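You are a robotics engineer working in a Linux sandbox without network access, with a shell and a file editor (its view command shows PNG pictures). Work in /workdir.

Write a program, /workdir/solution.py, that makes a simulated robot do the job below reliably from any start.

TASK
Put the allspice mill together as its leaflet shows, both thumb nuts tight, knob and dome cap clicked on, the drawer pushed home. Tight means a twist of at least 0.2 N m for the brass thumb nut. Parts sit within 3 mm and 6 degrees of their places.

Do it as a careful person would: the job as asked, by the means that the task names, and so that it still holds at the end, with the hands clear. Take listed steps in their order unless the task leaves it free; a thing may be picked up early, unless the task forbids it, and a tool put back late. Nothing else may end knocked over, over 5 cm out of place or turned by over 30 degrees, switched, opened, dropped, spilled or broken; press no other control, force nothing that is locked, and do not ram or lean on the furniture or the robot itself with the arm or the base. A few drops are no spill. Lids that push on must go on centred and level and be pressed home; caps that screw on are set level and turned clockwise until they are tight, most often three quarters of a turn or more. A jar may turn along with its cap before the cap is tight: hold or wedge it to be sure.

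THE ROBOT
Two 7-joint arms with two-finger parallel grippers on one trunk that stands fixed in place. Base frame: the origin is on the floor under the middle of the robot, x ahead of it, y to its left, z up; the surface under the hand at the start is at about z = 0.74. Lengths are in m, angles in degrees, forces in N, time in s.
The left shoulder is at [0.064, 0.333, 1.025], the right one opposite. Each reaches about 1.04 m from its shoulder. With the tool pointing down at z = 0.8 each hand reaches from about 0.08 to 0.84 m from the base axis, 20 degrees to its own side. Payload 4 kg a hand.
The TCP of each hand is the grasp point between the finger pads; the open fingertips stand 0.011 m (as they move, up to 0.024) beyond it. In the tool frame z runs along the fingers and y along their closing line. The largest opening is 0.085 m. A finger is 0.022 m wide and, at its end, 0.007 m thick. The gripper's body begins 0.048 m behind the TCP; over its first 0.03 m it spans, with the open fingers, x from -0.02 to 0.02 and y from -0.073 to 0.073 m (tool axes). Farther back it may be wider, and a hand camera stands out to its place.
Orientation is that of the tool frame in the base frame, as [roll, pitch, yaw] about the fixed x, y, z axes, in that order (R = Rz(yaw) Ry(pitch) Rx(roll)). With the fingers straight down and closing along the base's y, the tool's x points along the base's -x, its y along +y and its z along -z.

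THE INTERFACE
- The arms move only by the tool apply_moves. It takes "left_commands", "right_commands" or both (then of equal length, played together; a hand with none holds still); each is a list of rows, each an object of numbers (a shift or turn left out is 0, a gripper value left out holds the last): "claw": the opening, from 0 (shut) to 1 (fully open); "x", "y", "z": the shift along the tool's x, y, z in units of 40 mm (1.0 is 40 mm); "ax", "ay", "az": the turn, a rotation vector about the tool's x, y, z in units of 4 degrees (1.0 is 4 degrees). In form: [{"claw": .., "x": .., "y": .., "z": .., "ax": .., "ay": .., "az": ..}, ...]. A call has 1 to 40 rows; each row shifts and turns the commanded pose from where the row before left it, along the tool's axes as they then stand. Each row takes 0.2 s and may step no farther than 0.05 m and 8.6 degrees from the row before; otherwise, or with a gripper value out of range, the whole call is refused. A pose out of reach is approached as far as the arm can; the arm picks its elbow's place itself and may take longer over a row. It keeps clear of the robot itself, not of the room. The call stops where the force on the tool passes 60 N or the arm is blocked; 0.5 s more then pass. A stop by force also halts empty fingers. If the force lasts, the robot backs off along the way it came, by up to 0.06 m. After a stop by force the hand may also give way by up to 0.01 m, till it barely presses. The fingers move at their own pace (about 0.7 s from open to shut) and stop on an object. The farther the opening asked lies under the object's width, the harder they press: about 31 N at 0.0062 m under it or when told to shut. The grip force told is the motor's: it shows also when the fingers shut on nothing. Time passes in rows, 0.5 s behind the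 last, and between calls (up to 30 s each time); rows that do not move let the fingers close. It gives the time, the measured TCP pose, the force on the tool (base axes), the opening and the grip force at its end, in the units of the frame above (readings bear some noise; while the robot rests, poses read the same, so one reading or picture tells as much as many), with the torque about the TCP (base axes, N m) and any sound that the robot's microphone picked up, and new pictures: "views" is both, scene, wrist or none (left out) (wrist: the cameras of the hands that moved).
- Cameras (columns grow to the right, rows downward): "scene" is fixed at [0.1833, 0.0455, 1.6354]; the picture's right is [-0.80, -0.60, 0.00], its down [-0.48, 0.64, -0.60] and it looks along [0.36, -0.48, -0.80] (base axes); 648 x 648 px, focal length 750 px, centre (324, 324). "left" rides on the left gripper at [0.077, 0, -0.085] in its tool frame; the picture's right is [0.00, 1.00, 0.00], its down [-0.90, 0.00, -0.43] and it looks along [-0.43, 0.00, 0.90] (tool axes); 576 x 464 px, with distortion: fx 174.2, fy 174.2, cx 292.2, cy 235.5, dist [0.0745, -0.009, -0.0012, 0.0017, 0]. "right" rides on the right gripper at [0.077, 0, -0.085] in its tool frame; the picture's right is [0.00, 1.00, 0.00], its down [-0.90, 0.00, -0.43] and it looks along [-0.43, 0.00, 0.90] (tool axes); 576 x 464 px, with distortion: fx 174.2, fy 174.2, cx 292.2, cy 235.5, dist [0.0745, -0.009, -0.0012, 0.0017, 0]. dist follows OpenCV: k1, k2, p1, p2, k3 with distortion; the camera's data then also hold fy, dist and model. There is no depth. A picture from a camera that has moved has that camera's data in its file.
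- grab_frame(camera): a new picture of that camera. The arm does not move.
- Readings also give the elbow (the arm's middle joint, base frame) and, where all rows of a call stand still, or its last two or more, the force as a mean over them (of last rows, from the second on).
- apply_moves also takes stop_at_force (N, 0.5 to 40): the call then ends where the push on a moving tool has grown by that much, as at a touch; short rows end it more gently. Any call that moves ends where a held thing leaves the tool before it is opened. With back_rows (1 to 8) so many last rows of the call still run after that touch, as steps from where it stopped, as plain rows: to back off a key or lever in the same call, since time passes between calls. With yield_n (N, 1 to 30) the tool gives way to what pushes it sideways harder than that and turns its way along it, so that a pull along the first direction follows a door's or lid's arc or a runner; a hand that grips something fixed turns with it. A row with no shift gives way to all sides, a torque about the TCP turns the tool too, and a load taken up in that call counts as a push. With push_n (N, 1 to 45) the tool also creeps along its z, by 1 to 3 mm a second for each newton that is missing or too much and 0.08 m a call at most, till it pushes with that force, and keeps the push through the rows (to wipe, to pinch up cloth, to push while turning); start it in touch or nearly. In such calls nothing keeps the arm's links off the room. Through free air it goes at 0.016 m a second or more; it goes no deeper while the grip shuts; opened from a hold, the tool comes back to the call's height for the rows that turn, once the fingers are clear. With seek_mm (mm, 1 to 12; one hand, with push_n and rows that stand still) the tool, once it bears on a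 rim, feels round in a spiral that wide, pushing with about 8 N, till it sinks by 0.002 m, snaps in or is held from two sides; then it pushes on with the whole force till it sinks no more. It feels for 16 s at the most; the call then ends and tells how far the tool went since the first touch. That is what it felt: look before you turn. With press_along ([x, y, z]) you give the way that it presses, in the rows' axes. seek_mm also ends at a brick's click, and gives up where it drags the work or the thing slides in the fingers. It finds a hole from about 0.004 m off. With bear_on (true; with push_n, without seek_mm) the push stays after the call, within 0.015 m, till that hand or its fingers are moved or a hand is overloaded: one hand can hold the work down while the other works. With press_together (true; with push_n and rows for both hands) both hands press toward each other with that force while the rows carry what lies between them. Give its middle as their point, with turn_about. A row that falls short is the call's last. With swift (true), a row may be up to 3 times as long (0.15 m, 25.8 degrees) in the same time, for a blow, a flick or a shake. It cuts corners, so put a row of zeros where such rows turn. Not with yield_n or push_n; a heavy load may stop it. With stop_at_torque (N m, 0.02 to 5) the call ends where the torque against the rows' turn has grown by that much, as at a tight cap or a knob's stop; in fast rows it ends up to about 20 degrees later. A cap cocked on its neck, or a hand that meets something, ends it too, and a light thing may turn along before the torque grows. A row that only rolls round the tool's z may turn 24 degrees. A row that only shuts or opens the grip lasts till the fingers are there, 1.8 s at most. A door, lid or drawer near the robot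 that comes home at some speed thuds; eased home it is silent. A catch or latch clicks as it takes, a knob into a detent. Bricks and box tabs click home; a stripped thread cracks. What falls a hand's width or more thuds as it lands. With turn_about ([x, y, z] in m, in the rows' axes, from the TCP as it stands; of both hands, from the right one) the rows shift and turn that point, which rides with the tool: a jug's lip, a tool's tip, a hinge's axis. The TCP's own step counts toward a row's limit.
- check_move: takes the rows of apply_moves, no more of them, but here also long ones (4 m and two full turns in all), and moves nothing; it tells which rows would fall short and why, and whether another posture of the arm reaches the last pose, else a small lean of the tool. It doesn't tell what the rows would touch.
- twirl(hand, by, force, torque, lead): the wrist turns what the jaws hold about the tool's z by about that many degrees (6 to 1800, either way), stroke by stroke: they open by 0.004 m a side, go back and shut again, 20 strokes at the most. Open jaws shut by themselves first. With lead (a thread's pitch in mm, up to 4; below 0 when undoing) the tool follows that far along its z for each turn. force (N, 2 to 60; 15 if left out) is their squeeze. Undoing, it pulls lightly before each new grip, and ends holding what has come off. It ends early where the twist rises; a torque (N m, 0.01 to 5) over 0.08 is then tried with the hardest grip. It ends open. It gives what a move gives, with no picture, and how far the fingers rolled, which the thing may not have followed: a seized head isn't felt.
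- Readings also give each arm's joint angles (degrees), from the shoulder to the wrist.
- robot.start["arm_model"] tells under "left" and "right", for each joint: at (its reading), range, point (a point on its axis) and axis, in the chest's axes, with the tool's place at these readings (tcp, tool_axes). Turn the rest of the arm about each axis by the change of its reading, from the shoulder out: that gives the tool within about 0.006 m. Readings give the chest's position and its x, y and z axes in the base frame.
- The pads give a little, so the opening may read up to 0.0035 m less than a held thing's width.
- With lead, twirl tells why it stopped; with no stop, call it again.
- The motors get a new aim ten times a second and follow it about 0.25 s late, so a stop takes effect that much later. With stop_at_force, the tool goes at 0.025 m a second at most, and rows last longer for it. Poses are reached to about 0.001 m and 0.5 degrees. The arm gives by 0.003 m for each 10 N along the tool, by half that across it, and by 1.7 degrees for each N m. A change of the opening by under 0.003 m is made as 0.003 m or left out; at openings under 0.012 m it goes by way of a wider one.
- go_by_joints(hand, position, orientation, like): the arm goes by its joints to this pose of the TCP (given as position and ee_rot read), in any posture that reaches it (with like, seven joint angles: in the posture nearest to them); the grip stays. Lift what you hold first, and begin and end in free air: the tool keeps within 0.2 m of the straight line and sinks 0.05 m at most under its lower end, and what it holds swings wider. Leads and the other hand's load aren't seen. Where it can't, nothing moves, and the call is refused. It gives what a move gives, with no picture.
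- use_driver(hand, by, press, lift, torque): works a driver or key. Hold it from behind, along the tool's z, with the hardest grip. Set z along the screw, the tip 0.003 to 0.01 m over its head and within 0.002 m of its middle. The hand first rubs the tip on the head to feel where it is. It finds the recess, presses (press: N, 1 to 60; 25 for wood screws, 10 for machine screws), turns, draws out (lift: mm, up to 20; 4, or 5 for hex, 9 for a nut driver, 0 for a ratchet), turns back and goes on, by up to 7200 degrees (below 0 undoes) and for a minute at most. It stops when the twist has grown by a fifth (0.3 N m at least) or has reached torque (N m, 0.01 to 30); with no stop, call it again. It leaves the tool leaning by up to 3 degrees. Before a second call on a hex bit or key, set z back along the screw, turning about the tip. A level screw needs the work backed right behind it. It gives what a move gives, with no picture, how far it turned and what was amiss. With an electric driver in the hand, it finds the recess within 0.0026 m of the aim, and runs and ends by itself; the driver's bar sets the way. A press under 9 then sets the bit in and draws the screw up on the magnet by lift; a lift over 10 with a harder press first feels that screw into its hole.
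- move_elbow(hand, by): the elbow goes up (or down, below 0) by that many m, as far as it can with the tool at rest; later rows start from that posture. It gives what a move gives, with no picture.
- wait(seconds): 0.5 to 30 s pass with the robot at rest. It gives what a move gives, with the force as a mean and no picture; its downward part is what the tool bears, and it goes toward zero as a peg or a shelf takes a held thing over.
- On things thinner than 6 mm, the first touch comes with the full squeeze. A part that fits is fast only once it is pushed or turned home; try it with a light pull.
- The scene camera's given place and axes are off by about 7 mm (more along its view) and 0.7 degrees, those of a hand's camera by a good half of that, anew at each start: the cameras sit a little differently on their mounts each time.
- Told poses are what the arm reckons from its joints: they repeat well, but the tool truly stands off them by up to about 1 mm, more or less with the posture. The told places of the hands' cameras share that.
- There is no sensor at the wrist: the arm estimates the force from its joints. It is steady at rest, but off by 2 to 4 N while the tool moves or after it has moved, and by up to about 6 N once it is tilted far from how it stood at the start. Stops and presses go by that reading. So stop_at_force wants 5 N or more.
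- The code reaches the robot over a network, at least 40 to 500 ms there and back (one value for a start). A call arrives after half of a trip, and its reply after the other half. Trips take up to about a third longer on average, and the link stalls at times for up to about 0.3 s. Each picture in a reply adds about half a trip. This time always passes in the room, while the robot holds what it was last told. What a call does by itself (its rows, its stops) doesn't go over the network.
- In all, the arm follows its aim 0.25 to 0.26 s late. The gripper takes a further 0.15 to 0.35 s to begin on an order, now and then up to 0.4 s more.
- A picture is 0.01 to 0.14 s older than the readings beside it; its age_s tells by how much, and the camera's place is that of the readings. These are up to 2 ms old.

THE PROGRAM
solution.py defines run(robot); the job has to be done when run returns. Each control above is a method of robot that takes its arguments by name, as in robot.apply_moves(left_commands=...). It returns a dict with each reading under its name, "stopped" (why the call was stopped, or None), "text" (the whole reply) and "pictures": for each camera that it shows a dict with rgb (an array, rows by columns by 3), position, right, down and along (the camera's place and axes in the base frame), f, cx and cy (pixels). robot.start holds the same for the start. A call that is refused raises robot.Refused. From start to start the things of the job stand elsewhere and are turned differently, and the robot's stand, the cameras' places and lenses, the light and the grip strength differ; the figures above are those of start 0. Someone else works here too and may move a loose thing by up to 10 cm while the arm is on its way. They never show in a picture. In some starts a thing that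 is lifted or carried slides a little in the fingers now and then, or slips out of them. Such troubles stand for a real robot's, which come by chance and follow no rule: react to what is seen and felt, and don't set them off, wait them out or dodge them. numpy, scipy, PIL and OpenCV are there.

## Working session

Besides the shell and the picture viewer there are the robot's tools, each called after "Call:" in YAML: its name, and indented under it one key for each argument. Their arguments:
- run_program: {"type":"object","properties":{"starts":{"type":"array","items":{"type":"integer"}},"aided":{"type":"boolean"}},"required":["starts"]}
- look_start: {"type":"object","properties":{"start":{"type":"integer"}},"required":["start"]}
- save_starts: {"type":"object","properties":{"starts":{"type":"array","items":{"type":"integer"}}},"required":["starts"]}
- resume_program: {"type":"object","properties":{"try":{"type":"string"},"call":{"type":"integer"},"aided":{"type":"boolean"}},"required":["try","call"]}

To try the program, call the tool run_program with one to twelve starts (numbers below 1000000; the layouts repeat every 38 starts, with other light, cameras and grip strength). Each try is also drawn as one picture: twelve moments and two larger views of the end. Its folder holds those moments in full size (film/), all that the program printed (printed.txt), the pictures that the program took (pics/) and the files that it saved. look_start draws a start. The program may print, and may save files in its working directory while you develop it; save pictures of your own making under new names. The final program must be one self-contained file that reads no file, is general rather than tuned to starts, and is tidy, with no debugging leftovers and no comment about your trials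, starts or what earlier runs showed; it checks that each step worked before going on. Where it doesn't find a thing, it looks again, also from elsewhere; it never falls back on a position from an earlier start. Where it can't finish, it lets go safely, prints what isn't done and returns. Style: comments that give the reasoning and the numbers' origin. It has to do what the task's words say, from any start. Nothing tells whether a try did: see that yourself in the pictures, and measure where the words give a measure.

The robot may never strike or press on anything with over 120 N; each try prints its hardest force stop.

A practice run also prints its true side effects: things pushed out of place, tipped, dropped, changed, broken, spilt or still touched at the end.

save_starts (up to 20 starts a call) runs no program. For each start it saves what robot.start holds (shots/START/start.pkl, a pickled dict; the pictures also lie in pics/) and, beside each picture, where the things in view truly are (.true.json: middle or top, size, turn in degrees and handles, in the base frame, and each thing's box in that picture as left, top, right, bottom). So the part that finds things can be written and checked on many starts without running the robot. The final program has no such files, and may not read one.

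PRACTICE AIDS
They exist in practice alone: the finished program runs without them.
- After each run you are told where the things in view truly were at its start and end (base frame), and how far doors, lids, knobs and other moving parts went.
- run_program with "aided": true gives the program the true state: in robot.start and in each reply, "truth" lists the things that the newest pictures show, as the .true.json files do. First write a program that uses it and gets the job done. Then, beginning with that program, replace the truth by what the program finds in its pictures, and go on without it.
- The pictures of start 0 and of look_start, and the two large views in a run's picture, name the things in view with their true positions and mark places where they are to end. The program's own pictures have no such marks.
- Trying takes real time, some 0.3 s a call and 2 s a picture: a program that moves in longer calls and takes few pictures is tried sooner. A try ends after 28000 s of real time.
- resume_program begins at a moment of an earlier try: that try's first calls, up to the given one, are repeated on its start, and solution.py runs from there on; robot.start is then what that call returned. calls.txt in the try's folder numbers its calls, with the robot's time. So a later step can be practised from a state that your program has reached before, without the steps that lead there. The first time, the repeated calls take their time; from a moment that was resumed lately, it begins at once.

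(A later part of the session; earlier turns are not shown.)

```bash
cd /workdir && cat tools/lg.sh; echo; sh tools/lg.sh 020_start64 60 135 330; echo; sh tools/lg.sh 020_start86 85 104 330; echo; sh tools/lg.sh 020_start69 155 175 330
```

```text
# lg.sh folder from to [width]: the calls between two log lines
sed -n "/$2/,/$3/p" /workdir/runs/$1/log.txt | sed -e 's/apply_moves //' -e 's/^    //' -e "s/'//g" -e 's/  */ /g' -e 's/, /,/g' | cut -c1-${4:-300}

#1 2.6 n=0 {} -> [ 445.7 -606.1 1052.9] [-180.0,0.0,-179.9] F [-0.2,-0.3,1.2] T [-0.07,-0.04,-0.12] w 0.0852 0.0 J [ -19 24 26 77 -10 82 -135] 
#2 6.8 n=18 claw=85 {views: wrist} -> [420.1 -89.5 989.5] [179.8,-0.1,-90.1] F [-0.57,0.51,0.52] T [0.1,-0.13,0.01] w 0.0852 0.1 J [ 29 20 -6 92 2 68 -126] 
#3 8.9 n=7 claw=85 {views: wrist} -> [ 420. -180.5 990. ] [-179.8,0.1,-90.1] F [-0.46,1.35,0.7] T [-0.08,-0.1,0.07] w 0.0852 0.1 J [ 20 14 -3 101 1 65 -113] 
#4 10.9 n=7 claw=85 {views: wrist} -> [ 420. -269.6 990. ] [-179.8,0.1,-90.1] F [-1.38,0.79,1.56] T [-0.24,-0.19,0.01] w 0.0852 0.0 J [ 10 11 1 105 0 64 -99] 
#5 13.0 n=7 claw=85 {views: wrist} -> [ 420.4 -360.3 990.1] [179.7,-0.1,-89.9] F [0.26,0.22,0.44] T [-0.17,0.03,0.0] w 0.0852 0.1 J [ 0 11 6 105 -1 64 -84] 
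#6 15.0 n=7 claw=85 {views: wrist} -> [ 420.6 -449.9 990.3] [-179.9,0.2,-89.8] F [-1.55,1.38,0.64] T [-0.19,-0.28,-0.05] w 0.0852 0.0 J [-10 13 10 102 -3 65 -68] 
#7 17.1 n=7 claw=85 {views: wrist} -> [ 419.6 -540. 989.7] [-179.9,0.0,-89.9] F [-0.41,0.06,1.68] T [-0.16,0.11,-0.16] w 0.0852 0.1 J [-22 18 12 96 -4 66 -55] 
#8 19.1 n=7 claw=85 {views: wrist} -> [ 420.4 -629.9 990.9] [-180.0,-0.1,-89.9] F [-1.21,1.56,1.76] T [-0.13,-0.17,-0.08] w 0.0852 0.1 J [-31 24 14 86 -6 70 -45] 
#9 21.2 n=7 claw=85 {views: wrist} -> [ 418.8 -720.2 990. ] [179.9,0.0,-90.3] F [-0.83,1.04,0.53] T [-0.32,-0.14,0.02] w 0.0852 0.1 J [-39 33 15 73 -8 76 -37] 
#10 23.9 n=10 claw=85 {views: wrist} -> [ 626.2 -661.3 989.9] [179.9,-0.2,-119.9] F [-0.79,0.24,1.73] T [-0.09,-0.07,-0.05] w 0.0852 0.2 J [-26 55 20 30 -16 97 -84] 
#11 25.9 n=7 claw=85 {views: wrist} -> [ 665.5 -580.5 990.1] [-179.8,0.0,-112.0] F [-0.1,1.32,0.97] T [-0.23,-0.1,-0.1] w 0.0852 0.0 J [-18 54 19 31 -15 96 -84] 
#12 28.0 n=7 claw=85 {views: wrist} -> [ 694. -493.7 990.8] [180.0,-0.2,-104.0] F [-0.45,0.12,1.17] T [-0.04,-0.04,-0.06] w 0.0852 0.1 J [-10 54 18 31 -14 96 -85] 
#13 30.1 n=7 claw=85 {views: wrist} -> [ 709.9 -403.4 989.7] [179.8,0.1,-95.9] F [-0.75,0.21,0.52] T [-0.11,-0.21,0.04] w 0.0852 0.0 J [ -3 54 16 31 -14 96 -85] 
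#14 32.1 n=7 claw=85 {views: wrist} -> [ 713.2 -312.3 989.9] [-179.7,0.1,-88.2] F [-1.24,-0.37,0.99] T [0.05,-0.18,-0.11] w 0.0852 0.0 J [ 5 54 15 32 -12 95 -85] 
#15 34.2 n=7 claw=85 {views: wrist} -> [ 703.2 -221.1 990.1] [180.0,-0.1,-80.0] F [-1.26,0.63,0.61] T [-0.18,-0.24,0.08] w 0.0852 0.1 J [ 13 54 14 32 -11 95 -86] 
#16 36.2 n=7 claw=85 {views: wrist} -> [ 681.5 -132.1 990.8] [180.0,0.1,-72.0] F [-1.01,0.73,1.28] T [-0.1,-0.05,-0.06] w 0.0852 0.1 J [ 21 54 13 32 -10 95 -86] 
#17 38.3 n=7 claw=85 {views: wrist} -> [646.6 -48.3 989.9] [-180.0,0.2,-64.1] F [-0.74,1.0,0.1] T [-0.08,-0.22,0.01] w 0.0852 0.0 J [ 28 53 12 33 -10 94 -86] 
#18 44.7 n=13 claw=85 {views: wrist} -> [ 645.6 -394.7 925.8] [-179.8,-0.1,-104.5] F [0.1,1.0,1.9] T [-0.21,-0.17,-0.07] w 0.0852 0.1 J [ 4 44 20 65 -15 73 -89] 
#19 49.0 n=18 claw=85 {views: wrist} -> [ 657.4 -385.6 924.7] [-179.8,0.4,-5.0] F [-1.46,-0.67,1.59] T [0.16,-0.29,-0.03] w 0.0852 0.1 J [-7 46 -2 60 2 74 0] 
#20 53.2 n=18 claw=85 {views: wrist} -> [ 646.4 -375.4 924.4] [179.6,0.1,95.0] F [-0.55,-0.52,0.51] T [0.04,-0.11,-0.07] w 0.0852 0.0 J [-17 46 -27 64 20 73 87] 
53 mount [ 1.44 -4.13 5.72 -0.02 -0.07 0.28] table 740.0 bias [-0.57 0.36 0.05] cpu 16
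53 13 box 647,-385,-87; ring 578,-716,0; cap 436,-372,0; knob 642,-598,0; hopper 478,-110,0; bridge 604,-194,93; nut 382,-526,0; nut 387,-398,0; bush 802,-49,0; drawer 471,-226,63; burr 511,-625,-37; crank 532,-340,-130; spindle 661,-225,-87;
53 STATE at call 20 placed 0
53 STATE at call 20 placed 0
#21 71.2 n=24 claw=56 {views: wrist} -> [ 510.7 -625.9 827.5] [179.9,0.2,-36.9] F [0.3,1.1,1.8] T [-0.27,0.03,-0.15] w 0.056 0.1 J [-30 44 6 84 -5 53 0] 
71 spot burr True merit 0.72 moved [0.04 0.28] 1.0 tool yaw 143 tilt 0 
#22 74.2 n=11 {stop_at_force: 6} -> [ 511.4 -624.5 786.2] [179.9,0.1,-36.1] F [-0.3,1.1,2.0] T [-0.31,0.01,0.1] w 0.056 0.0 J [-30 47 5 86 -5 47 1] 
#23 75.8 n=5 {stop_at_force: 6} -> [ 510.5 -625.2 771.3] [179.9,0.1,-36.1] F [-1.2,0.2,2.5] T [0.02,-0.27,0.05] w 0.056 0.1 J [-30 49 5 86 -5 45 1] 
#24 77.0 n=1 claw=30 {} -> [ 510.4 -625.5 771.4] [-179.9,-0.3,-36.0] F [-1.28,0.87,1.9] T [-0.13,-0.23,0.11] w 0.03 0.1 J [-31 48 5 87 -5 45 2] 
#25 78.6 n=1 claw=56 {} -> [ 510.4 -625.5 771.4] [-179.9,-0.3,-36.0] F [-1.28,0.97,1.76] T [-0.13,-0.22,0.11] w 0.056 0.1 J [-31 48 5 87 -5 45 2] 
#26 79.6 n=2 {views: wrist} -> [ 510.5 -624.9 827.5] [-179.9,-0.4,-36.0] F [-1.1,0.6,1.0] T [-0.18,-0.2,0.01] w 0.056 0.0 J [-30 43 5 85 -5 52 1] 
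80 TROUBLE the burr wasnt gripped
#27 80.4 n=1 claw=56 {views: wrist} -> [ 510.6 -625.1 826. ] [-179.8,0.2,-36.0] F [-0.7,0.7,0.3] T [-0.03,-0.17,0.01] w 0.056 0.0 J [-30 44 5 84 -5 52 1] 
80 spot burr False merit -0.10 moved [0. 0.] -0.0 tool yaw 144 tilt 0 truth [ 557. -655. 750.] foot 740 yaw -42.0 tilt 0
#28 85.4 n=17 claw=85 {views: wrist} -> [ 524.3 -609.5 960.4] [-179.9,-0.1,-132.4] F [-1.24,0.58,-0.58] T [-0.14,-0.15,0.02] w 0.0852 0.0 J [-14 37 32 74 -20 74 -87] 
#29 89.6 n=18 claw=85 {views: wrist} -> [ 493.8 -614.9 960.2] [179.7,0.2,-32.9] F [0.4,0.05,0.84] T [-0.19,0.06,0.03] w 0.0852 0.0 J [-28 32 9 78 -5 70 4] 
#30 93.9 n=18 claw=85 {views: wrist} -> [ 503.7 -642.9 959.8] [179.8,-0.2,67.2] F [-0.38,1.09,1.46] T [0.0,-0.08,-0.03] w 0.0852 0.0 J [-44 36 -15 72 9 72 96] 
#31 99.0 n=19 claw=56 {views: wrist} -> [ 556.6 -654. 826.1] [-180.0,-0.2,-40.8] F [-0.56,0.42,1.08] T [-0.03,-0.01,0.02] w 0.056 0.1 J [-27 50 12 71 -10 60 -1] 
99 spot burr True merit 0.72 moved [-0.08 0.16] -1.0 tool yaw 139 tilt -0 
#32 101.9 n=11 {stop_at_force: 6} -> [ 557.3 -654.5 787.2] [-179.9,0.3,-41.8] F [-1.4,0.4,2.2] T [-0.08,-0.16,0.09] w 0.056 0.1 J [-28 53 11 72 -11 56 -1] 
#33 103.5 n=5 {stop_at_force: 6} -> [ 557. -654.1 772.2] [-180.0,-0.2,-42.3] F [-1.0,1.4,2.5] T [-0.22,-0.27,0.01] w 0.056 0.1 J [-27 54 11 73 -12 54 -1] 
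#34 104.9 n=1 claw=30 {} -> [ 556.8 -654. 772.1] [-180.0,-0.2,-42.3] F [-1.13,1.46,2.44] T [-0.18,-0.3,0.01] w 0.04 19.3 J [-28 54 11 73 -12 54 -1] 
#35 108.7 n=16 {views: wrist} -> [ 646.8 -384. 870.8] [179.6,-0.3,-86.6] F [-0.6,1.2,1.5] T [-0.21,-0.12,-0.03] w 0.04 18.7 J [ 6 48 22 69 -17 67 -70] 
109 hold burr 1 kept [ 0.3 0.1 -0.2] slid [ 0.1 0.3 -0.4] gain 0.00 w 40.0 yaw 93 tilt -0 TRUE [ 0.5 -0.3 -0.3] tilt 0 (thought 0)
109 box q 0.70 [-0.16 -0.02] 0.02
#36 109.7 n=1 {} -> [ 647.6 -383.5 860.7] [-179.6,-0.4,-87.1] F [-1.5,-0.4,1.0] T [0.01,-0.25,-0.11] w 0.04 19.4 J [ 6 48 22 71 -18 64 -70] 
#37 111.1 n=4 {stop_at_force: 6} -> [ 647.4 -384.6 848.9] [179.6,-0.3,-87.1] F [-1.6,1.1,0.5] T [-0.24,-0.22,0.05] w 0.04 19.4 J [ 6 49 22 70 -18 64 -70] 
#38 112.5 n=4 {stop_at_force: 6} -> [ 646.9 -384.1 840.3] [179.9,-0.3,-87.1] F [-1.1,1.0,3.0] T [-0.12,-0.02,0.01] w 0.04 19.5 J [ 6 50 22 71 -18 63 -70] 
112 sink burr True calls 3 off (box frame) [ 0. -0.1 0.1]
#39 113.7 n=1 claw=56 {} -> [ 646.7 -384.1 839.1] [179.8,-0.3,-87.1] F [-0.2,0.09,1.32] T [-0.1,-0.03,0.01] w 0.0564 0.1 J [ 6 50 22 71 -18 62 -70] 
#40 114.5 n=1 {views: wrist} -> [ 645.7 -384.6 878.8] [179.9,-0.4,-87.1] F [-1.8,0.1,0.6] T [-0.07,-0.28,-0.02] w 0.0564 0.1 J [ 6 47 23 69 -17 67 -70] 
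114 box q 0.75 [-0.27 -0.15] -0.02
114 part burr q 0.81 [ 0.5 -0.4 68. 0. 0. -0. ] truth [ 647. -385. 818.] foot 808 yaw -87.0 tilt 0
114 STATE at call 40 placed 1
#41 121.7 n=31 claw=24 {views: wrist} -> [ 661.5 -224.6 894.6] [179.7,0.2,108.2] F [-0.4,0.6,-0.5] T [0.01,0.07,0.04] w 0.0244 0.1 J [ 0 50 -22 61 18 72 88] 
122 spot spindle True merit 0.52 moved [-0.2 0.43] 0.0 tool yaw 288 tilt 0 
#42 124.6 n=11 {stop_at_force: 6} -> [ 661.4 -225.1 854.5] [-179.7,-0.1,108.7] F [0.4,0.0,0.5] T [-0.07,-0.05,0.08] w 0.0244 0.1 J [ 0 53 -22 63 19 68 88] 
#43 126.2 n=5 {stop_at_force: 6} -> [ 660.9 -224.4 839. ] [179.9,-0.3,108.2] F [-1.1,0.2,1.1] T [0.15,-0.22,0.03] w 0.0244 0.1 J [ 0 53 -22 64 19 65 87] 
#44 127.6 n=1 claw=0 {} -> [ 660.8 -224.5 840.1] [179.9,-0.3,108.2] F [-1.22,0.52,0.71] T [0.05,-0.21,-0.01] w 0.008 20.4 J [ 0 53 -22 64 19 65 87] 
#45 129.6 n=12 {views: wrist} -> [ 654.7 -289.3 982.9] [179.8,-0.3,108.2] F [-0.1,1.2,1.8] T [-0.17,-0.08,0.0] w 0.0 14.9 J [ -6 45 -23 55 16 83 95] heard: thud | stopped in row 8: the held thing left the tool; the commanded pose is now the measured one
129.6 [heard: thud]
130 TROUBLE the spindle slipped out of the fingers
#46 137.2 n=35 claw=85 {views: wrist} -> [ 656.6 -268.9 960.9] [-179.9,0.2,-95.6] F [-0.2,-0.5,1.5] T [0.09,0.04,-0.04] w 0.0848 0.1 J [ 13 44 16 58 -11 80 -95] 
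#47 142.3 n=22 claw=85 {views: wrist} -> [ 635.2 -291.1 960. ] [179.8,0.3,4.1] F [-0.6,0.1,2.4] T [-0.04,-0.13,0.04] w 0.0848 0.1 J [ 2 41 -3 63 2 76 -1] 
#48 147.4 n=22 claw=85 {views: wrist} -> [ 660.1 -309.4 959.3] [-180.0,0.0,104.7] F [-0.8,0.4,2.6] T [-0.15,-0.08,0.0] w 0.0848 0.0 J [ -7 46 -22 56 16 80 94] 
147 TROUBLE the spindle isnt where it was
#49 151.8 n=16 claw=85 {views: wrist} -> [420.9 -88.4 989.6] [179.9,0.1,90.0] F [-0.9,-0.5,1.3] T [0.11,-0.29,0.0] w 0.0848 0.1 J [ 15 22 -27 92 11 68 46] 
#50 153.9 n=7 claw=85 {views: wrist} -> [ 419.4 -181. 989.8] [179.8,0.0,90.0] F [-0.87,0.33,1.08] T [-0.23,-0.12,-0.15] w 0.0848 0.0 J [ 2 16 -26 100 8 65 60] 
#51 155.9 n=7 claw=85 {views: wrist} -> [ 419.9 -270. 990. ] [-179.9,-0.2,90.0] F [-0.7,-0.15,1.16] T [-0.08,0.16,0.09] w 0.0848 0.0 J [-10 13 -23 104 5 64 75] 
#52 158.0 n=7 claw=85 {views: wrist} -> [ 419.5 -360.4 990.2] [-179.9,0.2,90.1] F [-1.14,0.09,-0.23] T [0.01,-0.28,0.08] w 0.0848 0.0 J [-20 12 -18 105 4 64 90] 
#53 160.1 n=7 claw=85 {views: wrist} -> [ 419.6 -449.7 989.6] [-179.8,0.0,89.8] F [-0.51,-0.88,1.03] T [0.0,-0.02,0.02] w 0.0848 0.0 J [-30 14 -14 102 4 65 104] 
#54 162.1 n=7 claw=85 {views: wrist} -> [ 419.9 -539.9 989.7] [179.7,-0.3,90.0] F [-0.26,1.36,0.94] T [-0.31,0.02,-0.04] w 0.0848 0.1 J [-39 18 -11 96 3 66 117] 
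#55 164.2 n=7 claw=85 {views: wrist} -> [ 419.7 -630.1 990.7] [-179.9,0.1,90.0] F [-1.11,1.37,0.14] T [-0.44,-0.11,-0.12] w 0.0848 0.0 J [-46 25 -8 86 4 70 127] 
#56 166.2 n=7 claw=85 {views: wrist} -> [ 420.5 -719.9 990.3] [-179.9,0.1,90.0] F [-0.54,1.08,0.96] T [-0.19,-0.06,0.02] w 0.0848 0.1 J [-51 33 -7 72 4 76 134] 
#57 168.9 n=10 claw=85 {views: wrist} -> [ 626.4 -662.1 989.4] [179.9,-0.2,60.1] F [-0.31,0.7,0.28] T [-0.22,-0.04,0.1] w 0.0848 0.1 J [-31 55 -1 30 0 96 90] 
#58 171.0 n=7 claw=85 {views: wrist} -> [ 665.1 -580.6 990.4] [180.0,0.2,67.9] F [-1.1,0.3,1.26] T [0.02,-0.3,0.13] w 0.0848 0.1 J [-23 54 -2 30 2 96 90] 
#59 173.0 n=7 claw=85 {views: wrist} -> [ 694.1 -493.2 990.7] [180.0,0.0,75.7] F [-1.0,0.43,1.89] T [-0.11,-0.07,-0.01] w 0.0848 0.1 J [-15 54 -3 30 2 96 90] 
#60 175.1 n=7 claw=85 {views: wrist} -> [ 709.6 -403.8 990.4] [179.9,-0.1,84.1] F [-1.09,-0.15,1.84] T [-0.06,-0.08,0.01] w 0.0848 0.1 J [-8 54 -4 31 4 95 90] 
#61 177.6 n=9 claw=85 {views: wrist} -> [ 712.4 -311.8 989.7] [-179.9,0.0,92.1] F [-0.6,-0.9,1.4] T [0.08,-0.07,0.02] w 0.0848 0.0 J [ 0 54 -6 31 5 95 89] 
#62 180.0 n=9 claw=85 {views: wrist} -> [ 703.5 -220.6 989.7] [-179.9,-0.1,100.0] F [-0.8,0.0,1.1] T [-0.08,-0.1,-0.03] w 0.0848 0.1 J [ 8 54 -7 31 5 95 89] 
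#63 182.5 n=9 claw=85 {views: wrist} -> [ 680.5 -133. 989.5] [179.9,0.1,107.9] F [-0.5,0.7,0.7] T [-0.05,0.07,0.05] w 0.0848 0.0 J [16 54 -8 32 6 94 88] 
#64 184.5 n=7 claw=85 {views: wrist} -> [647.1 -47.5 990.2] [-179.9,0.0,116.3] F [-0.84,0.44,0.42] T [-0.14,-0.21,0.03] w 0.0848 0.0 J [23 54 -9 32 8 95 88] 
184 mount [ 1.44 -4.13 5.72 -0.02 -0.07 0.28] table 740.0 bias [-0.5 0.39 0.08] cpu 30
184 12 box 647,-385,-87; burr 647,-386,-87; cap 436,-372,0; ring 577,-715,0; nut 387,-398,0; nut 382,-525,0; knob 641,-598,0; bridge 604,-194,93; bush 803,-48,0; hopper 478,-110,0; drawer 470,-225,63; crank 532,-340,-131;
184 TROUBLE the spindle wasnt found
#65 204.1 n=32 claw=85 {views: wrist} -> [420.1 -89.5 990.3] [-179.9,0.2,-90.2] F [-0.44,0.83,0.74] T [-0.11,-0.09,-0.01] w 0.0848 0.0 J [ 60 22 37 94 -14 69 -110] 
#66 206.1 n=7 claw=85 {views: wrist} -> [ 419.7 -180. 989.7] [180.0,0.1,-90.0] F [-1.05,1.0,1.16] T [-0.1,-0.17,0.02] w 0.0848 0.0 J [ 53 16 39 102 -11 66 -100] 
#67 208.2 n=7 claw=85 {views: wrist} -> [ 420.4 -270. 990.7] [180.0,0.0,-90.0] F [-1.39,0.54,0.06] T [-0.21,-0.32,-0.07] w 0.0848 0.0 J [ 43 13 42 106 -9 65 -88] 
#68 210.2 n=7 claw=85 {views: wrist} -> [ 419.8 -360.6 990.6] [179.9,-0.2,-90.0] F [-0.4,1.32,0.31] T [-0.32,-0.15,0.02] w 0.0848 0.1 J [ 33 13 47 106 -10 65 -73] 
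#69 212.3 n=7 claw=85 {views: wrist} -> [ 420.6 -450.2 989.6] [179.9,-0.2,-90.0] F [-1.24,0.58,0.22] T [-0.13,-0.18,0.04] w 0.0848 0.0 J [ 19 16 48 104 -13 66 -57] 
#70 214.4 n=7 claw=85 {views: wrist} -> [ 419.6 -539.7 990.1] [-179.7,0.0,-89.9] F [-1.22,0.86,0.46] T [-0.19,-0.15,0.1] w 0.0848 0.0 J [ 4 21 48 97 -17 69 -42] 
#71 216.4 n=7 claw=85 {views: wrist} -> [ 420. -630.1 990. ] [-180.0,0.4,-90.0] F [-0.53,1.13,0.08] T [-0.17,0.03,0.0] w 0.0848 0.1 J [-10 29 48 87 -22 74 -30] 
#72 218.5 n=7 claw=85 {views: wrist} -> [ 419.9 -720.2 990.6] [-179.9,-0.2,-89.9] F [-0.68,0.88,1.12] T [-0.26,-0.11,-0.07] w 0.0848 0.0 J [-23 37 46 74 -26 80 -23] 
#73 221.2 n=10 claw=85 {views: wrist} -> [ 626.6 -661.9 988.8] [179.9,-0.3,-120.0] F [-0.91,0.53,0.86] T [-0.16,-0.18,0.07] w 0.0848 0.1 J [-20 57 46 30 -37 100 -78] 
#74 223.2 n=7 claw=85 {views: wrist} -> [ 665.4 -580.7 990.3] [179.6,0.1,-112.1] F [-1.12,0.64,1.49] T [-0.05,-0.29,0.08] w 0.0848 0.1 J [-12 57 46 30 -38 100 -78] 
#75 225.3 n=7 claw=85 {views: wrist} -> [ 694.1 -493.4 990.2] [-179.7,0.0,-104.2] F [-0.95,1.0,0.89] T [-0.11,-0.16,-0.1] w 0.0848 0.1 J [ -4 56 45 32 -36 99 -78] 
#76 227.3 n=7 claw=85 {views: wrist} -> [ 709.3 -402.9 990.2] [180.0,-0.1,-95.9] F [-1.4,-0.18,0.92] T [-0.05,-0.35,0.03] w 0.0848 0.1 J [ 4 56 43 32 -35 98 -78] 
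#77 229.6 n=7 claw=85 {views: wrist} -> [ 713.4 -312.7 990.5] [180.0,0.0,-88.2] F [-2.03,0.68,1.33] T [-0.22,-0.36,-0.01] w 0.0848 0.1 J [ 12 56 44 32 -35 99 -78] 
#78 231.6 n=7 claw=85 {views: wrist} -> [ 702.8 -220.4 989.4] [179.9,0.3,-79.8] F [-1.08,0.77,1.48] T [-0.18,-0.31,0.1] w 0.0848 0.0 J [ 20 56 42 33 -34 98 -78] 
#79 233.7 n=7 claw=85 {views: wrist} -> [ 681. -132.9 988.9] [-179.9,-0.2,-72.1] F [-0.88,-0.04,1.0] T [-0.04,-0.17,0.1] w 0.0848 0.2 J [ 28 56 43 34 -34 98 -78] 
#80 235.7 n=7 claw=85 {views: wrist} -> [646.7 -48. 990.6] [-179.8,0.0,-64.0] F [-0.39,0.43,1.28] T [-0.03,-0.08,0.05] w 0.0848 0.0 J [ 36 55 41 34 -33 97 -78] 
236 mount [ 1.44 -4.13 5.72 -0.02 -0.07 0.28] table 740.0 bias [-0.5 0.36 0.06] cpu 43
236 12 box 647,-385,-87; burr 647,-386,-87; ring 577,-715,0; cap 436,-372,0; knob 642,-598,0; bridge 604,-194,93; nut 387,-398,0; nut 382,-525,0; bush 802,-49,0; hopper 478,-110,0; drawer 470,-226,63; crank 532,-340,-130;
236 TROUBLE the spindle wasnt found
#81 254.3 n=25 claw=85 {views: wrist} -> [420.8 -90.1 991.6] [180.0,0.0,90.1] F [-1.16,2.37,1.08] T [-0.48,-0.21,-0.04] w 0.0848 0.2 J [41 20 10 93 -4 68 60] 
< truncated lines 109-239 >
...-0.25,0.18,0.23] w 0.0851 0.1 J [ 67 24 48 94 -18 70 74] 
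#72 231.1 n=7 claw=85 {views: wrist} -> [ 420.5 -179.9 990.1] [-179.7,0.0,90.1] F [-0.78,-2.08,0.48] T [0.16,0.08,0.22] w 0.0851 0.0 J [ 60 18 50 102 -15 68 85] 
#73 233.3 n=7 claw=85 {views: wrist} -> [ 419.8 -269.4 989.7] [-179.8,-0.1,90.1] F [-0.81,-1.84,1.09] T [0.17,0.02,0.11] w 0.0851 0.1 J [ 52 15 54 106 -13 66 96] 
#74 235.6 n=7 claw=85 {views: wrist} -> [ 420.1 -360.5 989.8] [179.7,0.1,90.1] F [0.06,-0.95,-0.18] T [-0.12,0.27,0.25] w 0.0851 0.1 J [ 40 14 57 107 -13 65 111] 
#75 237.8 n=7 claw=85 {views: wrist} -> [ 419.9 -450. 990.1] [-179.9,0.0,90.1] F [0.31,-0.9,-0.78] T [-0.01,0.1,0.1] w 0.0851 0.1 J [ 25 18 57 104 -16 67 127] 
#76 240.0 n=7 claw=85 {views: wrist} -> [ 420.2 -540.2 989.5] [-179.9,0.1,90.1] F [0.49,-0.6,-0.72] T [-0.19,0.19,0.14] w 0.0851 0.1 J [ 9 24 56 97 -21 70 142] 
#77 242.2 n=7 claw=85 {views: wrist} -> [ 419.5 -629.5 990.5] [179.9,-0.3,89.9] F [-1.41,-0.36,0.23] T [0.11,0.05,0.21] w 0.0851 0.1 J [ -7 31 54 87 -25 75 153] 
#78 244.5 n=7 claw=85 {views: wrist} -> [ 419.9 -720.2 990.1] [-179.8,0.2,90.0] F [-0.21,-1.19,1.35] T [0.14,0.02,0.14] w 0.0851 0.0 J [-21 39 51 73 -29 81 159] 
#79 247.3 n=10 claw=85 {views: wrist} -> [ 630.9 -661.7 991.4] [179.8,-0.2,59.8] F [-0.88,-0.46,0.01] T [0.18,-0.02,0.17] w 0.0851 0.0 J [-19 59 53 29 -45 102 102] 
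#80 249.6 n=7 claw=85 {views: wrist} -> [ 670.7 -579.5 989.7] [179.8,0.0,68.0] F [-0.1,-0.3,0.16] T [0.11,-0.09,0.21] w 0.0851 0.0 J [-11 58 51 30 -42 101 102] 
#81 251.8 n=7 claw=85 {views: wrist} -> [ 699.5 -492.8 989.9] [-179.8,-0.1,76.1] F [-0.82,0.06,0.54] T [-0.02,-0.13,0.02] w 0.0851 0.1 J [ -4 59 52 28 -43 102 102] 
#82 254.0 n=7 claw=85 {views: wrist} -> [ 715.5 -402.5 989.2] [-179.8,0.2,83.8] F [-0.79,0.2,1.3] T [0.04,-0.05,0.09] w 0.0851 0.1 J [ 4 58 49 28 -41 102 102] 
#83 256.2 n=7 claw=85 {views: wrist} -> [ 718.4 -311.7 990.6] [179.7,0.1,91.9] F [0.73,-1.58,1.46] T [0.35,0.12,0.05] w 0.0851 0.1 J [ 12 58 50 30 -41 100 102] 
#84 258.5 n=7 claw=85 {views: wrist} -> [ 708. -220. 990.4] [-179.9,-0.2,100.2] F [-1.2,-0.54,0.63] T [0.1,0.11,0.28] w 0.0851 0.0 J [ 20 58 50 30 -42 101 103] 
#85 260.7 n=7 claw=85 {views: wrist} -> [ 687. -132.1 989.8] [-180.0,0.2,107.9] F [0.26,-1.78,-1.01] T [0.3,0.3,0.11] w 0.0851 0.2 J [ 28 58 48 30 -39 100 102] 
#86 262.9 n=7 claw=85 {views: wrist} -> [651.7 -47.3 990. ] [179.9,0.0,116.1] F [-1.32,0.52,1.49] T [-0.37,-0.07,0.22] w 0.0851 0.0 J [ 36 57 48 31 -39 100 103] 
263 mount [ 0.17 -1.34 -2.63 -0.3 0.1 -0.08] table 740.1 bias [0.8 0.11 0.18] cpu 56
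263 12 box 639,-355,-84; burr 639,-356,-84; ring 440,-480,0; cap 693,-544,0; nut 550,-514,0; nut 517,-459,0; hopper 852,-92,0; bush 550,-147,0; bridge 653,-182,88; knob 596,-467,0; drawer 458,-319,82; crank 523,-659,-129;
263 TROUBLE the spindle wasnt found
Traceback (most recent call last):
 File "solution.py",line 1649,in run
try: j.run()
 ~~~~~^^
 File "solution.py",line 1538,in run
self.work()
~~~~~~~~~^^
 File "solution.py",line 1542,in work
self.attempt(self.place,step)
~~~~~~~~~~~~^^^^^^^^^^^^^^^^^^
 File "solution.py",line 1591,in <lambda>
orig=getattr(cls,name); setattr(cls,name,lambda s,*a,**k:f(orig,s,*a,**k))
 ~^^^^^^^^^^^^^^^
 File "solution.py",line 1617,in _
return o(j,*a)
 File "solution.py",line 1528,in attempt
return action(*arguments)
 File "solution.py",line 1463,in place
raise Trouble(f"the {step.name} wasnt found")
<run_path>.Trouble: the spindle wasnt found
263 end cpu 56

#51 155.4 n=1 claw=24 {} -> [ 542.3 -709. 890.4] [-179.9,0.4,-115.5] F [-1.27,-1.29,2.49] T [0.29,-0.1,0.0] w 0.0239 0.0 J [-24 51 34 61 -27 75 -61] 
#52 156.3 n=1 {views: wrist} -> [ 541.7 -708.5 930.1] [-179.9,0.4,-115.5] F [-0.2,-0.6,1.9] T [0.15,0.05,0.15] w 0.0239 0.2 J [-24 49 34 58 -26 80 -62] 
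156 box q 0.68 [0.17 0.1 ] -0.00
156 part spindle q 0.42 [ 0.1 0.1 57. -0. -0. -90. ] truth [ 543. -709. 856.] foot 797 yaw -101.0 tilt 0
156 STATE at call 52 placed 2
#53 161.5 n=21 claw=72 {views: wrist} -> [ 448.3 -147.5 854.1] [180.0,-0.1,-90.0] F [0.9,0.5,1.3] T [-0.05,0.27,0.14] w 0.0727 0.2 J [ 41 31 23 106 -16 46 -100] 
162 spot hopper True merit 0.72 moved [0.4 0.23] 0.0 tool yaw 90 tilt -0 
#54 164.5 n=11 {stop_at_force: 6} -> [ 447.9 -146.3 814.5] [-179.9,-0.1,-90.0] F [0.9,-1.0,2.1] T [0.23,0.15,0.11] w 0.0727 0.1 J [ 40 35 21 109 -19 40 -98] 
#55 166.2 n=5 {stop_at_force: 6} -> [ 448.5 -147.1 799. ] [179.9,0.3,-90.0] F [-0.9,-0.3,2.6] T [0.2,-0.08,0.01] w 0.0727 0.1 J [ 38 37 20 109 -20 37 -96] 
#56 167.4 n=1 claw=47 {} -> [ 448.5 -147.1 799.3] [179.9,0.3,-90.0] F [-0.94,-0.21,2.67] T [0.14,-0.17,0.02] w 0.0563 31.6 J [ 38 37 20 109 -20 37 -96] 
#57 172.2 n=23 {views: wrist} -> [ 538.2 -681.4 1000.9] [-180.0,0.6,-57.4] F [-0.4,1.0,1.4] T [-0.04,0.07,-0.07] w 0.0468 0.1 J [-26 43 26 53 -18 88 -11] heard: thud | stopped in row 21: the held thing left the tool; the commanded pose is now the measured one
172.2 [heard: thud]
172 TROUBLE the hopper slipped out of the fingers
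#58 176.2 n=16 claw=85 {views: wrist} -> [ 551.6 -666.4 959.9] [179.9,0.3,-136.0] F [1.1,-0.9,2.2] T [0.17,0.28,-0.05] w 0.0851 0.1 J [-17 47 42 59 -30 83 -84] 
#59 181.1 n=20 claw=85 {views: wrist} -> [ 521.8 -669.5 959. ] [179.7,0.1,-35.6] F [-0.1,0.0,1.3] T [0.15,0.1,0.0] w 0.0851 0.0 J [-26 40 22 66 -14 77 10] 
#60 185.9 n=20 claw=85 {views: wrist} -> [ 528.9 -698.5 960.9] [179.9,0.1,64.3] F [-1.9,0.8,0.6] T [0.0,-0.29,-0.02] w 0.0851 0.0 J [-38 43 -1 58 0 79 102] 
186 TROUBLE the hopper isnt where it was
#61 191.2 n=22 claw=85 {views: wrist} -> [420.9 -89.7 989.6] [-179.9,-0.2,89.7] F [0.2,1.2,2.6] T [-0.16,0.07,-0.11] w 0.0851 0.0 J [ 18 22 -21 92 8 68 49] 
#62 193.4 n=7 claw=85 {views: wrist} -> [ 420.2 -180.6 989.5] [179.9,0.2,90.4] F [-0.85,0.04,0.92] T [0.1,0.09,-0.03] w 0.0851 0.1 J [ 7 16 -19 100 6 65 62] 
#63 195.6 n=7 claw=85 {views: wrist} -> [ 419.8 -270.3 989.3] [180.0,-0.2,89.9] F [-0.99,0.23,-0.61] T [0.05,-0.04,-0.03] w 0.0851 0.1 J [ -4 12 -16 104 4 64 77] 
#64 197.8 n=7 claw=85 {views: wrist} -> [ 420.3 -359.9 989.4] [180.0,-0.2,89.9] F [0.59,1.0,0.3] T [-0.17,0.22,-0.1] w 0.0851 0.0 J [-15 12 -12 105 2 64 92] 
#65 200.0 n=7 claw=85 {views: wrist} -> [ 419.8 -449.3 989.8] [179.9,0.3,90.1] F [-0.74,0.6,1.79] T [0.03,-0.06,-0.12] w 0.0851 0.1 J [-24 13 -7 102 2 64 106] 
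#66 202.3 n=7 claw=85 {views: wrist} -> [ 420.3 -540.6 989.7] [180.0,-0.1,90.1] F [0.72,1.11,-0.43] T [-0.26,0.09,-0.12] w 0.0851 0.1 J [-34 18 -4 96 1 66 119] 
#67 204.8 n=9 claw=85 {views: wrist} -> [ 419.7 -629.9 989.1] [180.0,-0.1,90.1] F [-0.7,-0.1,2.0] T [0.01,-0.05,-0.04] w 0.0851 0.0 J [-41 24 -2 86 1 70 129] 
#68 207.4 n=9 claw=85 {views: wrist} -> [ 419.4 -720.1 990.5] [-180.0,0.2,89.6] F [-0.5,-0.2,2.2] T [0.16,0.01,-0.03] w 0.0851 0.0 J [-47 32 1 72 0 75 137] 
#69 210.6 n=12 claw=85 {views: wrist} -> [ 626.2 -661. 988.9] [-179.9,-0.1,60.3] F [-1.0,0.5,1.2] T [-0.03,-0.08,-0.08] w 0.0851 0.1 J [-29 55 5 30 -4 96 92] 
#70 213.2 n=9 claw=85 {views: wrist} -> [ 665.7 -581. 989.3] [-179.9,-0.1,67.6] F [-0.4,1.8,2.3] T [-0.13,0.0,0.04] w 0.0851 0.0 J [-22 55 4 30 -3 96 91] 
#71 215.4 n=7 claw=85 {views: wrist} -> [ 694.3 -493.3 988.6] [179.8,0.1,76.3] F [-1.19,0.54,1.1] T [0.0,-0.01,-0.01] w 0.0851 0.0 J [-14 54 2 31 -2 95 92] 
#72 217.6 n=7 claw=85 {views: wrist} -> [ 709.4 -403. 990.6] [-180.0,0.2,83.8] F [-0.12,-1.16,1.35] T [0.18,-0.03,-0.07] w 0.0851 0.1 J [-6 54 1 31 -1 95 91] 
#73 219.8 n=7 claw=85 {views: wrist} -> [ 713.2 -311.9 989.4] [-179.9,0.0,92.0] F [-1.26,-0.9,1.29] T [0.17,-0.06,-0.18] w 0.0851 0.1 J [ 2 54 2 31 -2 95 91] 
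#74 222.0 n=7 claw=85 {views: wrist} -> [ 703.7 -221.7 988.8] [-179.9,0.0,100.2] F [0.41,0.33,1.0] T [0.24,0.06,-0.12] w 0.0851 0.0 J [10 54 1 31 -1 95 91] 
#75 224.2 n=7 claw=85 {views: wrist} -> [ 680.9 -132.7 990.6] [-179.9,-0.2,108.2] F [1.14,-0.57,0.94] T [0.14,0.13,-0.02] w 0.0851 0.0 J [17 54 -1 32 0 95 90] 
#76 226.3 n=7 claw=85 {views: wrist} -> [647.9 -47.9 988.8] [179.6,0.1,115.8] F [0.21,-1.04,0.44] T [0.35,0.12,-0.01] w 0.0851 0.0 J [25 53 -2 33 2 93 90] 
226 mount [-1.43 -0.98 1.73 0.01 0.21 0.26] table 739.5 bias [0.72 0.19 0.12] cpu 32
226 12 box 543,-709,-11; burr 543,-709,-11; spindle 543,-709,-101; ring 605,-486,0; cap 557,-219,0; knob 509,-461,0; bush 654,-84,0; nut 677,-564,0; nut 554,-404,0; bridge 620,-235,86; drawer 645,-402,-95; crank 548,-585,149;
226 TROUBLE the hopper wasnt found
#77 245.4 n=32 claw=85 {views: wrist} -> [420.3 -89.8 990.3] [179.7,-0.1,-90.0] F [0.47,1.15,1.05] T [-0.17,0.06,0.03] w 0.0851 0.1 J [ 64 24 45 94 -18 70 -106] 
#78 247.6 n=7 claw=85 {views: wrist} -> [ 419.9 -180.2 989.2] [-179.9,0.0,-90.0] F [0.44,1.09,0.28] T [-0.09,0.11,-0.05] w 0.0851 0.1 J [ 60 18 48 102 -14 67 -96] 
#79 249.7 n=7 claw=85 {views: wrist} -> [ 419.5 -269.8 989.8] [-179.9,0.0,-90.0] F [0.13,1.72,1.58] T [-0.24,0.16,-0.1] w 0.0851 0.1 J [ 50 14 51 106 -12 65 -85] 
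#80 251.9 n=7 claw=85 {views: wrist} -> [ 420.6 -360.2 989.4] [-179.9,0.0,-90.0] F [1.27,0.98,0.47] T [-0.13,0.3,0.02] w 0.0851 0.0 J [ 37 14 53 107 -12 65 -70] 
#81 254.1 n=7 claw=85 {views: wrist} -> [ 419.5 -450. 989.6] [179.6,-0.1,-89.9] F [0.23,1.85,0.36] T [-0.23,0.07,-0.2] w 0.0851 0.0 J [ 24 18 55 103 -16 67 -54] 
#82 256.2 n=7 claw=85 {views: wrist} -> [ 420.2 -540. 988.7] [-179.9,0.0,-89.9] F [0.84,1.5,0.54] T [-0.14,0.25,-0.16] w 0.0851 0.0 J [ 8 23 54 97 -20 70 -39] 
#83 258.4 n=7 claw=85 {views: wrist} -> [ 419.3 -630.3 989.3] [-179.9,0.0,-89.9] F [-0.97,0.97,0.59] T [-0.03,0.07,0.05] w 0.0851 0.0 J [ -7 30 53 87 -25 75 -27] 
#84 260.6 n=7 claw=85 {views: wrist} -> [ 420. -719.5 989.6] [179.9,0.0,-90.3] F [-0.91,0.77,0.55] T [-0.08,-0.06,0.06] w 0.0851 0.0 J [-21 38 49 73 -28 81 -22] 
#85 263.6 n=10 claw=85 {views: wrist} -> [ 625.8 -662.7 990.5] [-179.9,-0.1,-119.8] F [-1.7,1.27,0.45] T [-0.13,-0.15,-0.03] w 0.0851 0.0 J [-19 58 50 31 -41 100 -77] 
#86 265.7 n=7 claw=85 {views: wrist} -> [ 666.1 -580.4 989. ] [180.0,0.2,-112.2] F [-0.45,0.88,1.14] T [-0.17,0.03,0.1] w 0.0851 0.0 J [-12 57 48 31 -40 100 -78] 
#87 268.0 n=7 claw=85 {views: wrist} -> [ 694.3 -493.1 990. ] [179.8,0.2,-104.0] F [-0.13,0.24,1.62] T [0.03,0.09,-0.1] w 0.0851 0.1 J [ -3 57 50 31 -41 101 -77] 
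#88 270.2 n=7 claw=85 {views: wrist} -> [ 710.2 -403.6 989.4] [-179.9,0.0,-96.0] F [-0.98,0.02,1.31] T [-0.04,0.02,-0.04] w 0.0851 0.0 J [ 5 57 48 32 -39 99 -77] 
#89 272.4 n=7 claw=85 {views: wrist} -> [ 713.4 -312.2 988.9] [-179.8,-0.2,-88.0] F [-0.55,-0.65,1.45] T [0.11,0.06,-0.06] w 0.0851 0.1 J [ 13 56 46 33 -37 98 -77] 
#90 274.5 n=7 claw=85 {views: wrist} -> [ 703.3 -221.3 989.2] [179.8,-0.1,-79.9] F [-1.05,0.24,1.21] T [0.13,-0.07,0.05] w 0.0851 0.0 J [ 21 56 46 33 -38 99 -77] 
#91 276.7 n=7 claw=85 {views: wrist} -> [ 681.5 -132.6 989.8] [179.9,0.1,-72.0] F [-0.29,-1.07,0.64] T [0.28,-0.12,0.0] w 0.0851 0.1 J [ 28 56 44 33 -36 99 -78] 
#92 278.9 n=7 claw=85 {views: wrist} -> [648.2 -47.4 990.1] [-179.9,-0.2,-64.2] F [-0.37,-0.07,0.17] T [0.2,-0.07,0.05] w 0.0851 0.2 J [ 37 56 46 33 -37 99 -78] 
279 mount [-1.43 -0.98 1.73 0.01 0.21 0.26] table 739.5 bias [0.7 0.22 0.13] cpu 44
279 12 box 542,-709,-11; burr 543,-709,-11; spindle 542,-709,-101; ring 605,-486,0; cap 557,-219,0; nut 677,-565,0; knob 509,-461,0; nut 554,-405,0; bush 654,-85,0; bridge 620,-235,86; drawer 645,-402,-95; crank 548,-585,149;
279 TROUBLE the hopper wasnt found
#93 296.5 n=25 claw=85 {views: wrist} -> [420. -91.3 989.7] [-179.9,-0.3,90.0] F [1.48,0.46,-0.34] T [0.19,0.48,0.0] w 0.0851 0.1 J [44 20 16 94 -6 67 62] 
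#94 298.7 n=7 claw=85 {views: wrist} -> [ 419.5 -180.3 990. ] [179.9,0.2,90.0] F [-0.02,1.01,0.22] T [-0.01,0.04,0.17] w 0.0851 0.2 J [ 36 14 17 101 -4 65 72] 
#95 300.9 n=7 claw=85 {views: wrist} -> [ 420.9 -269.9 989. ] [179.9,-0.1,90.0] F [-0.16,0.18,0.33] T [0.08,0.12,0.11] w 0.0851 0.1 J [ 26 11 20 105 -4 64 86] 
#96 303.1 n=7 claw=85 {views: wrist} -> [ 420. -359.7 989.4] [179.9,-0.1,90.0] F [-0.84,0.41,0.78] T [0.03,0.06,0.19] w 0.0851 0.1 J [ 18 11 27 106 -6 64 102] 
#97 305.2 n=7 claw=85 {views: wrist} -> [ 420.2 -450.1 989.6] [-179.6,0.0,90.0] F [0.47,1.52,1.17] T [-0.23,0.14,-0.03] w 0.0851 0.1 J [ 5 14 30 103 -7 66 117] 
#98 307.5 n=7 claw=85 {views: wrist} -> [ 420.1 -539.9 989.5] [179.9,-0.1,90.1] F [-0.19,0.94,0.67] T [0.16,0.16,0.04] w 0.0851 0.1 J [ -6 19 33 97 -11 67 132] 
#99 309.6 n=7 claw=85 {views: wrist} -> [ 419.8 -630.4 990.5] [179.9,-0.1,90.1] F [0.93,0.99,1.55] T [-0.1,0.35,0.02] w 0.0851 0.1 J [-19 26 33 87 -15 72 143] 
#100 311.8 n=7 claw=85 {views: wrist} -> [ 419.5 -719.4 989. ] [-179.9,0.0,90.1] F [-0.36,0.45,2.52] T [-0.03,0.02,0.09] w 0.0851 0.1 J [-29 35 33 73 -18 77 152] 
#101 314.9 n=10 claw=85 {views: wrist} -> [ 627.4 -663.8 989.6] [-179.9,0.2,59.8] F [-0.39,0.13,0.86] T [0.13,0.21,-0.01] w 0.0851 0.0 J [-23 56 35 29 -29 99 99] 
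#102 317.0 n=7 claw=85 {views: wrist} -> [ 665.1 -579.6 989.6] [179.7,-0.1,67.9] F [0.54,-0.46,1.51] T [0.15,0.14,0.02] w 0.0851 0.0 J [-14 55 36 32 -29 97 100] 
#103 319.2 n=7 claw=85 {views: wrist} -> [ 694.3 -493.6 989.1] [-179.9,0.0,76.1] F [0.64,-0.91,-0.08] T [0.12,0.1,0.09] w 0.0851 0.0 J [ -7 56 33 31 -27 98 99] 
#104 321.4 n=7 claw=85 {views: wrist} -> [ 710.3 -403.9 989.4] [179.8,0.2,84.1] F [0.04,-0.16,0.36] T [0.05,0.05,0.1] w 0.0851 0.1 J [ 1 55 31 32 -25 96 99] 
#105 323.6 n=7 claw=85 {views: wrist} -> [ 713.7 -311.5 990. ] [-179.8,-0.1,91.7] F [1.22,0.88,-0.62] T [0.08,0.35,-0.03] w 0.0851 0.1 J [ 9 55 32 31 -26 98 99] 
#106 325.7 n=7 claw=85 {views: wrist} -> [ 702.8 -222.2 988.6] [-179.9,0.1,100.2] F [0.38,-0.2,1.01] T [0.24,0.14,-0.1] w 0.0851 0.2 J [ 17 54 30 33 -24 96 99] 
#107 327.9 n=7 claw=85 {views: wrist} -> [ 681.8 -132.3 990.4] [179.9,-0.1,108.0] F [0.99,-1.26,0.98] T [0.16,0.2,-0.09] w 0.0851 0.0 J [ 25 54 30 33 -24 96 99] 
#108 330.1 n=7 claw=85 {views: wrist} -> [647.6 -47.9 990. ] [-180.0,0.1,116.0] F [0.99,-0.28,0.96] T [-0.03,0.27,-0.06] w 0.0851 0.0 J [ 33 54 28 33 -22 96 98] 
330 mount [-1.43 -0.98 1.73 0.01 0.21 0.26] table 739.5 bias [0.71 0.23 0.13] cpu 56
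330 12 box 542,-709,-11; burr 543,-709,-11; spindle 543,-709,-101; cap 557,-219,0; knob 509,-461,0; ring 605,-486,0; bush 654,-84,0; nut 676,-564,0; nut 554,-405,0; bridge 619,-235,86; drawer 645,-402,-95; crank 548,-585,149;
330 TROUBLE the hopper wasnt found
Traceback (most recent call last):
 File "solution.py",line 1649,in run
try: j.run()
 ~~~~~^^
 File "solution.py",line 1538,in run
self.work()
~~~~~~~~~^^
 File "solution.py",line 1542,in work
self.attempt(self.place,step)
~~~~~~~~~~~~^^^^^^^^^^^^^^^^^^
 File "solution.py",line 1591,in <lambda>
orig=getattr(cls,name); setattr(cls,name,lambda s,*a,**k:f(orig,s,*a,**k))
 ~^^^^^^^^^^^^^^^
 File "solution.py",line 1617,in _
return o(j,*a)
 File "solution.py",line 1528,in attempt
return action(*arguments)
 File "solution.py",line 1463,in place
raise Trouble(f"the {step.name} wasnt found")
<run_path>.Trouble: the hopper wasnt found
330 end cpu 56
```

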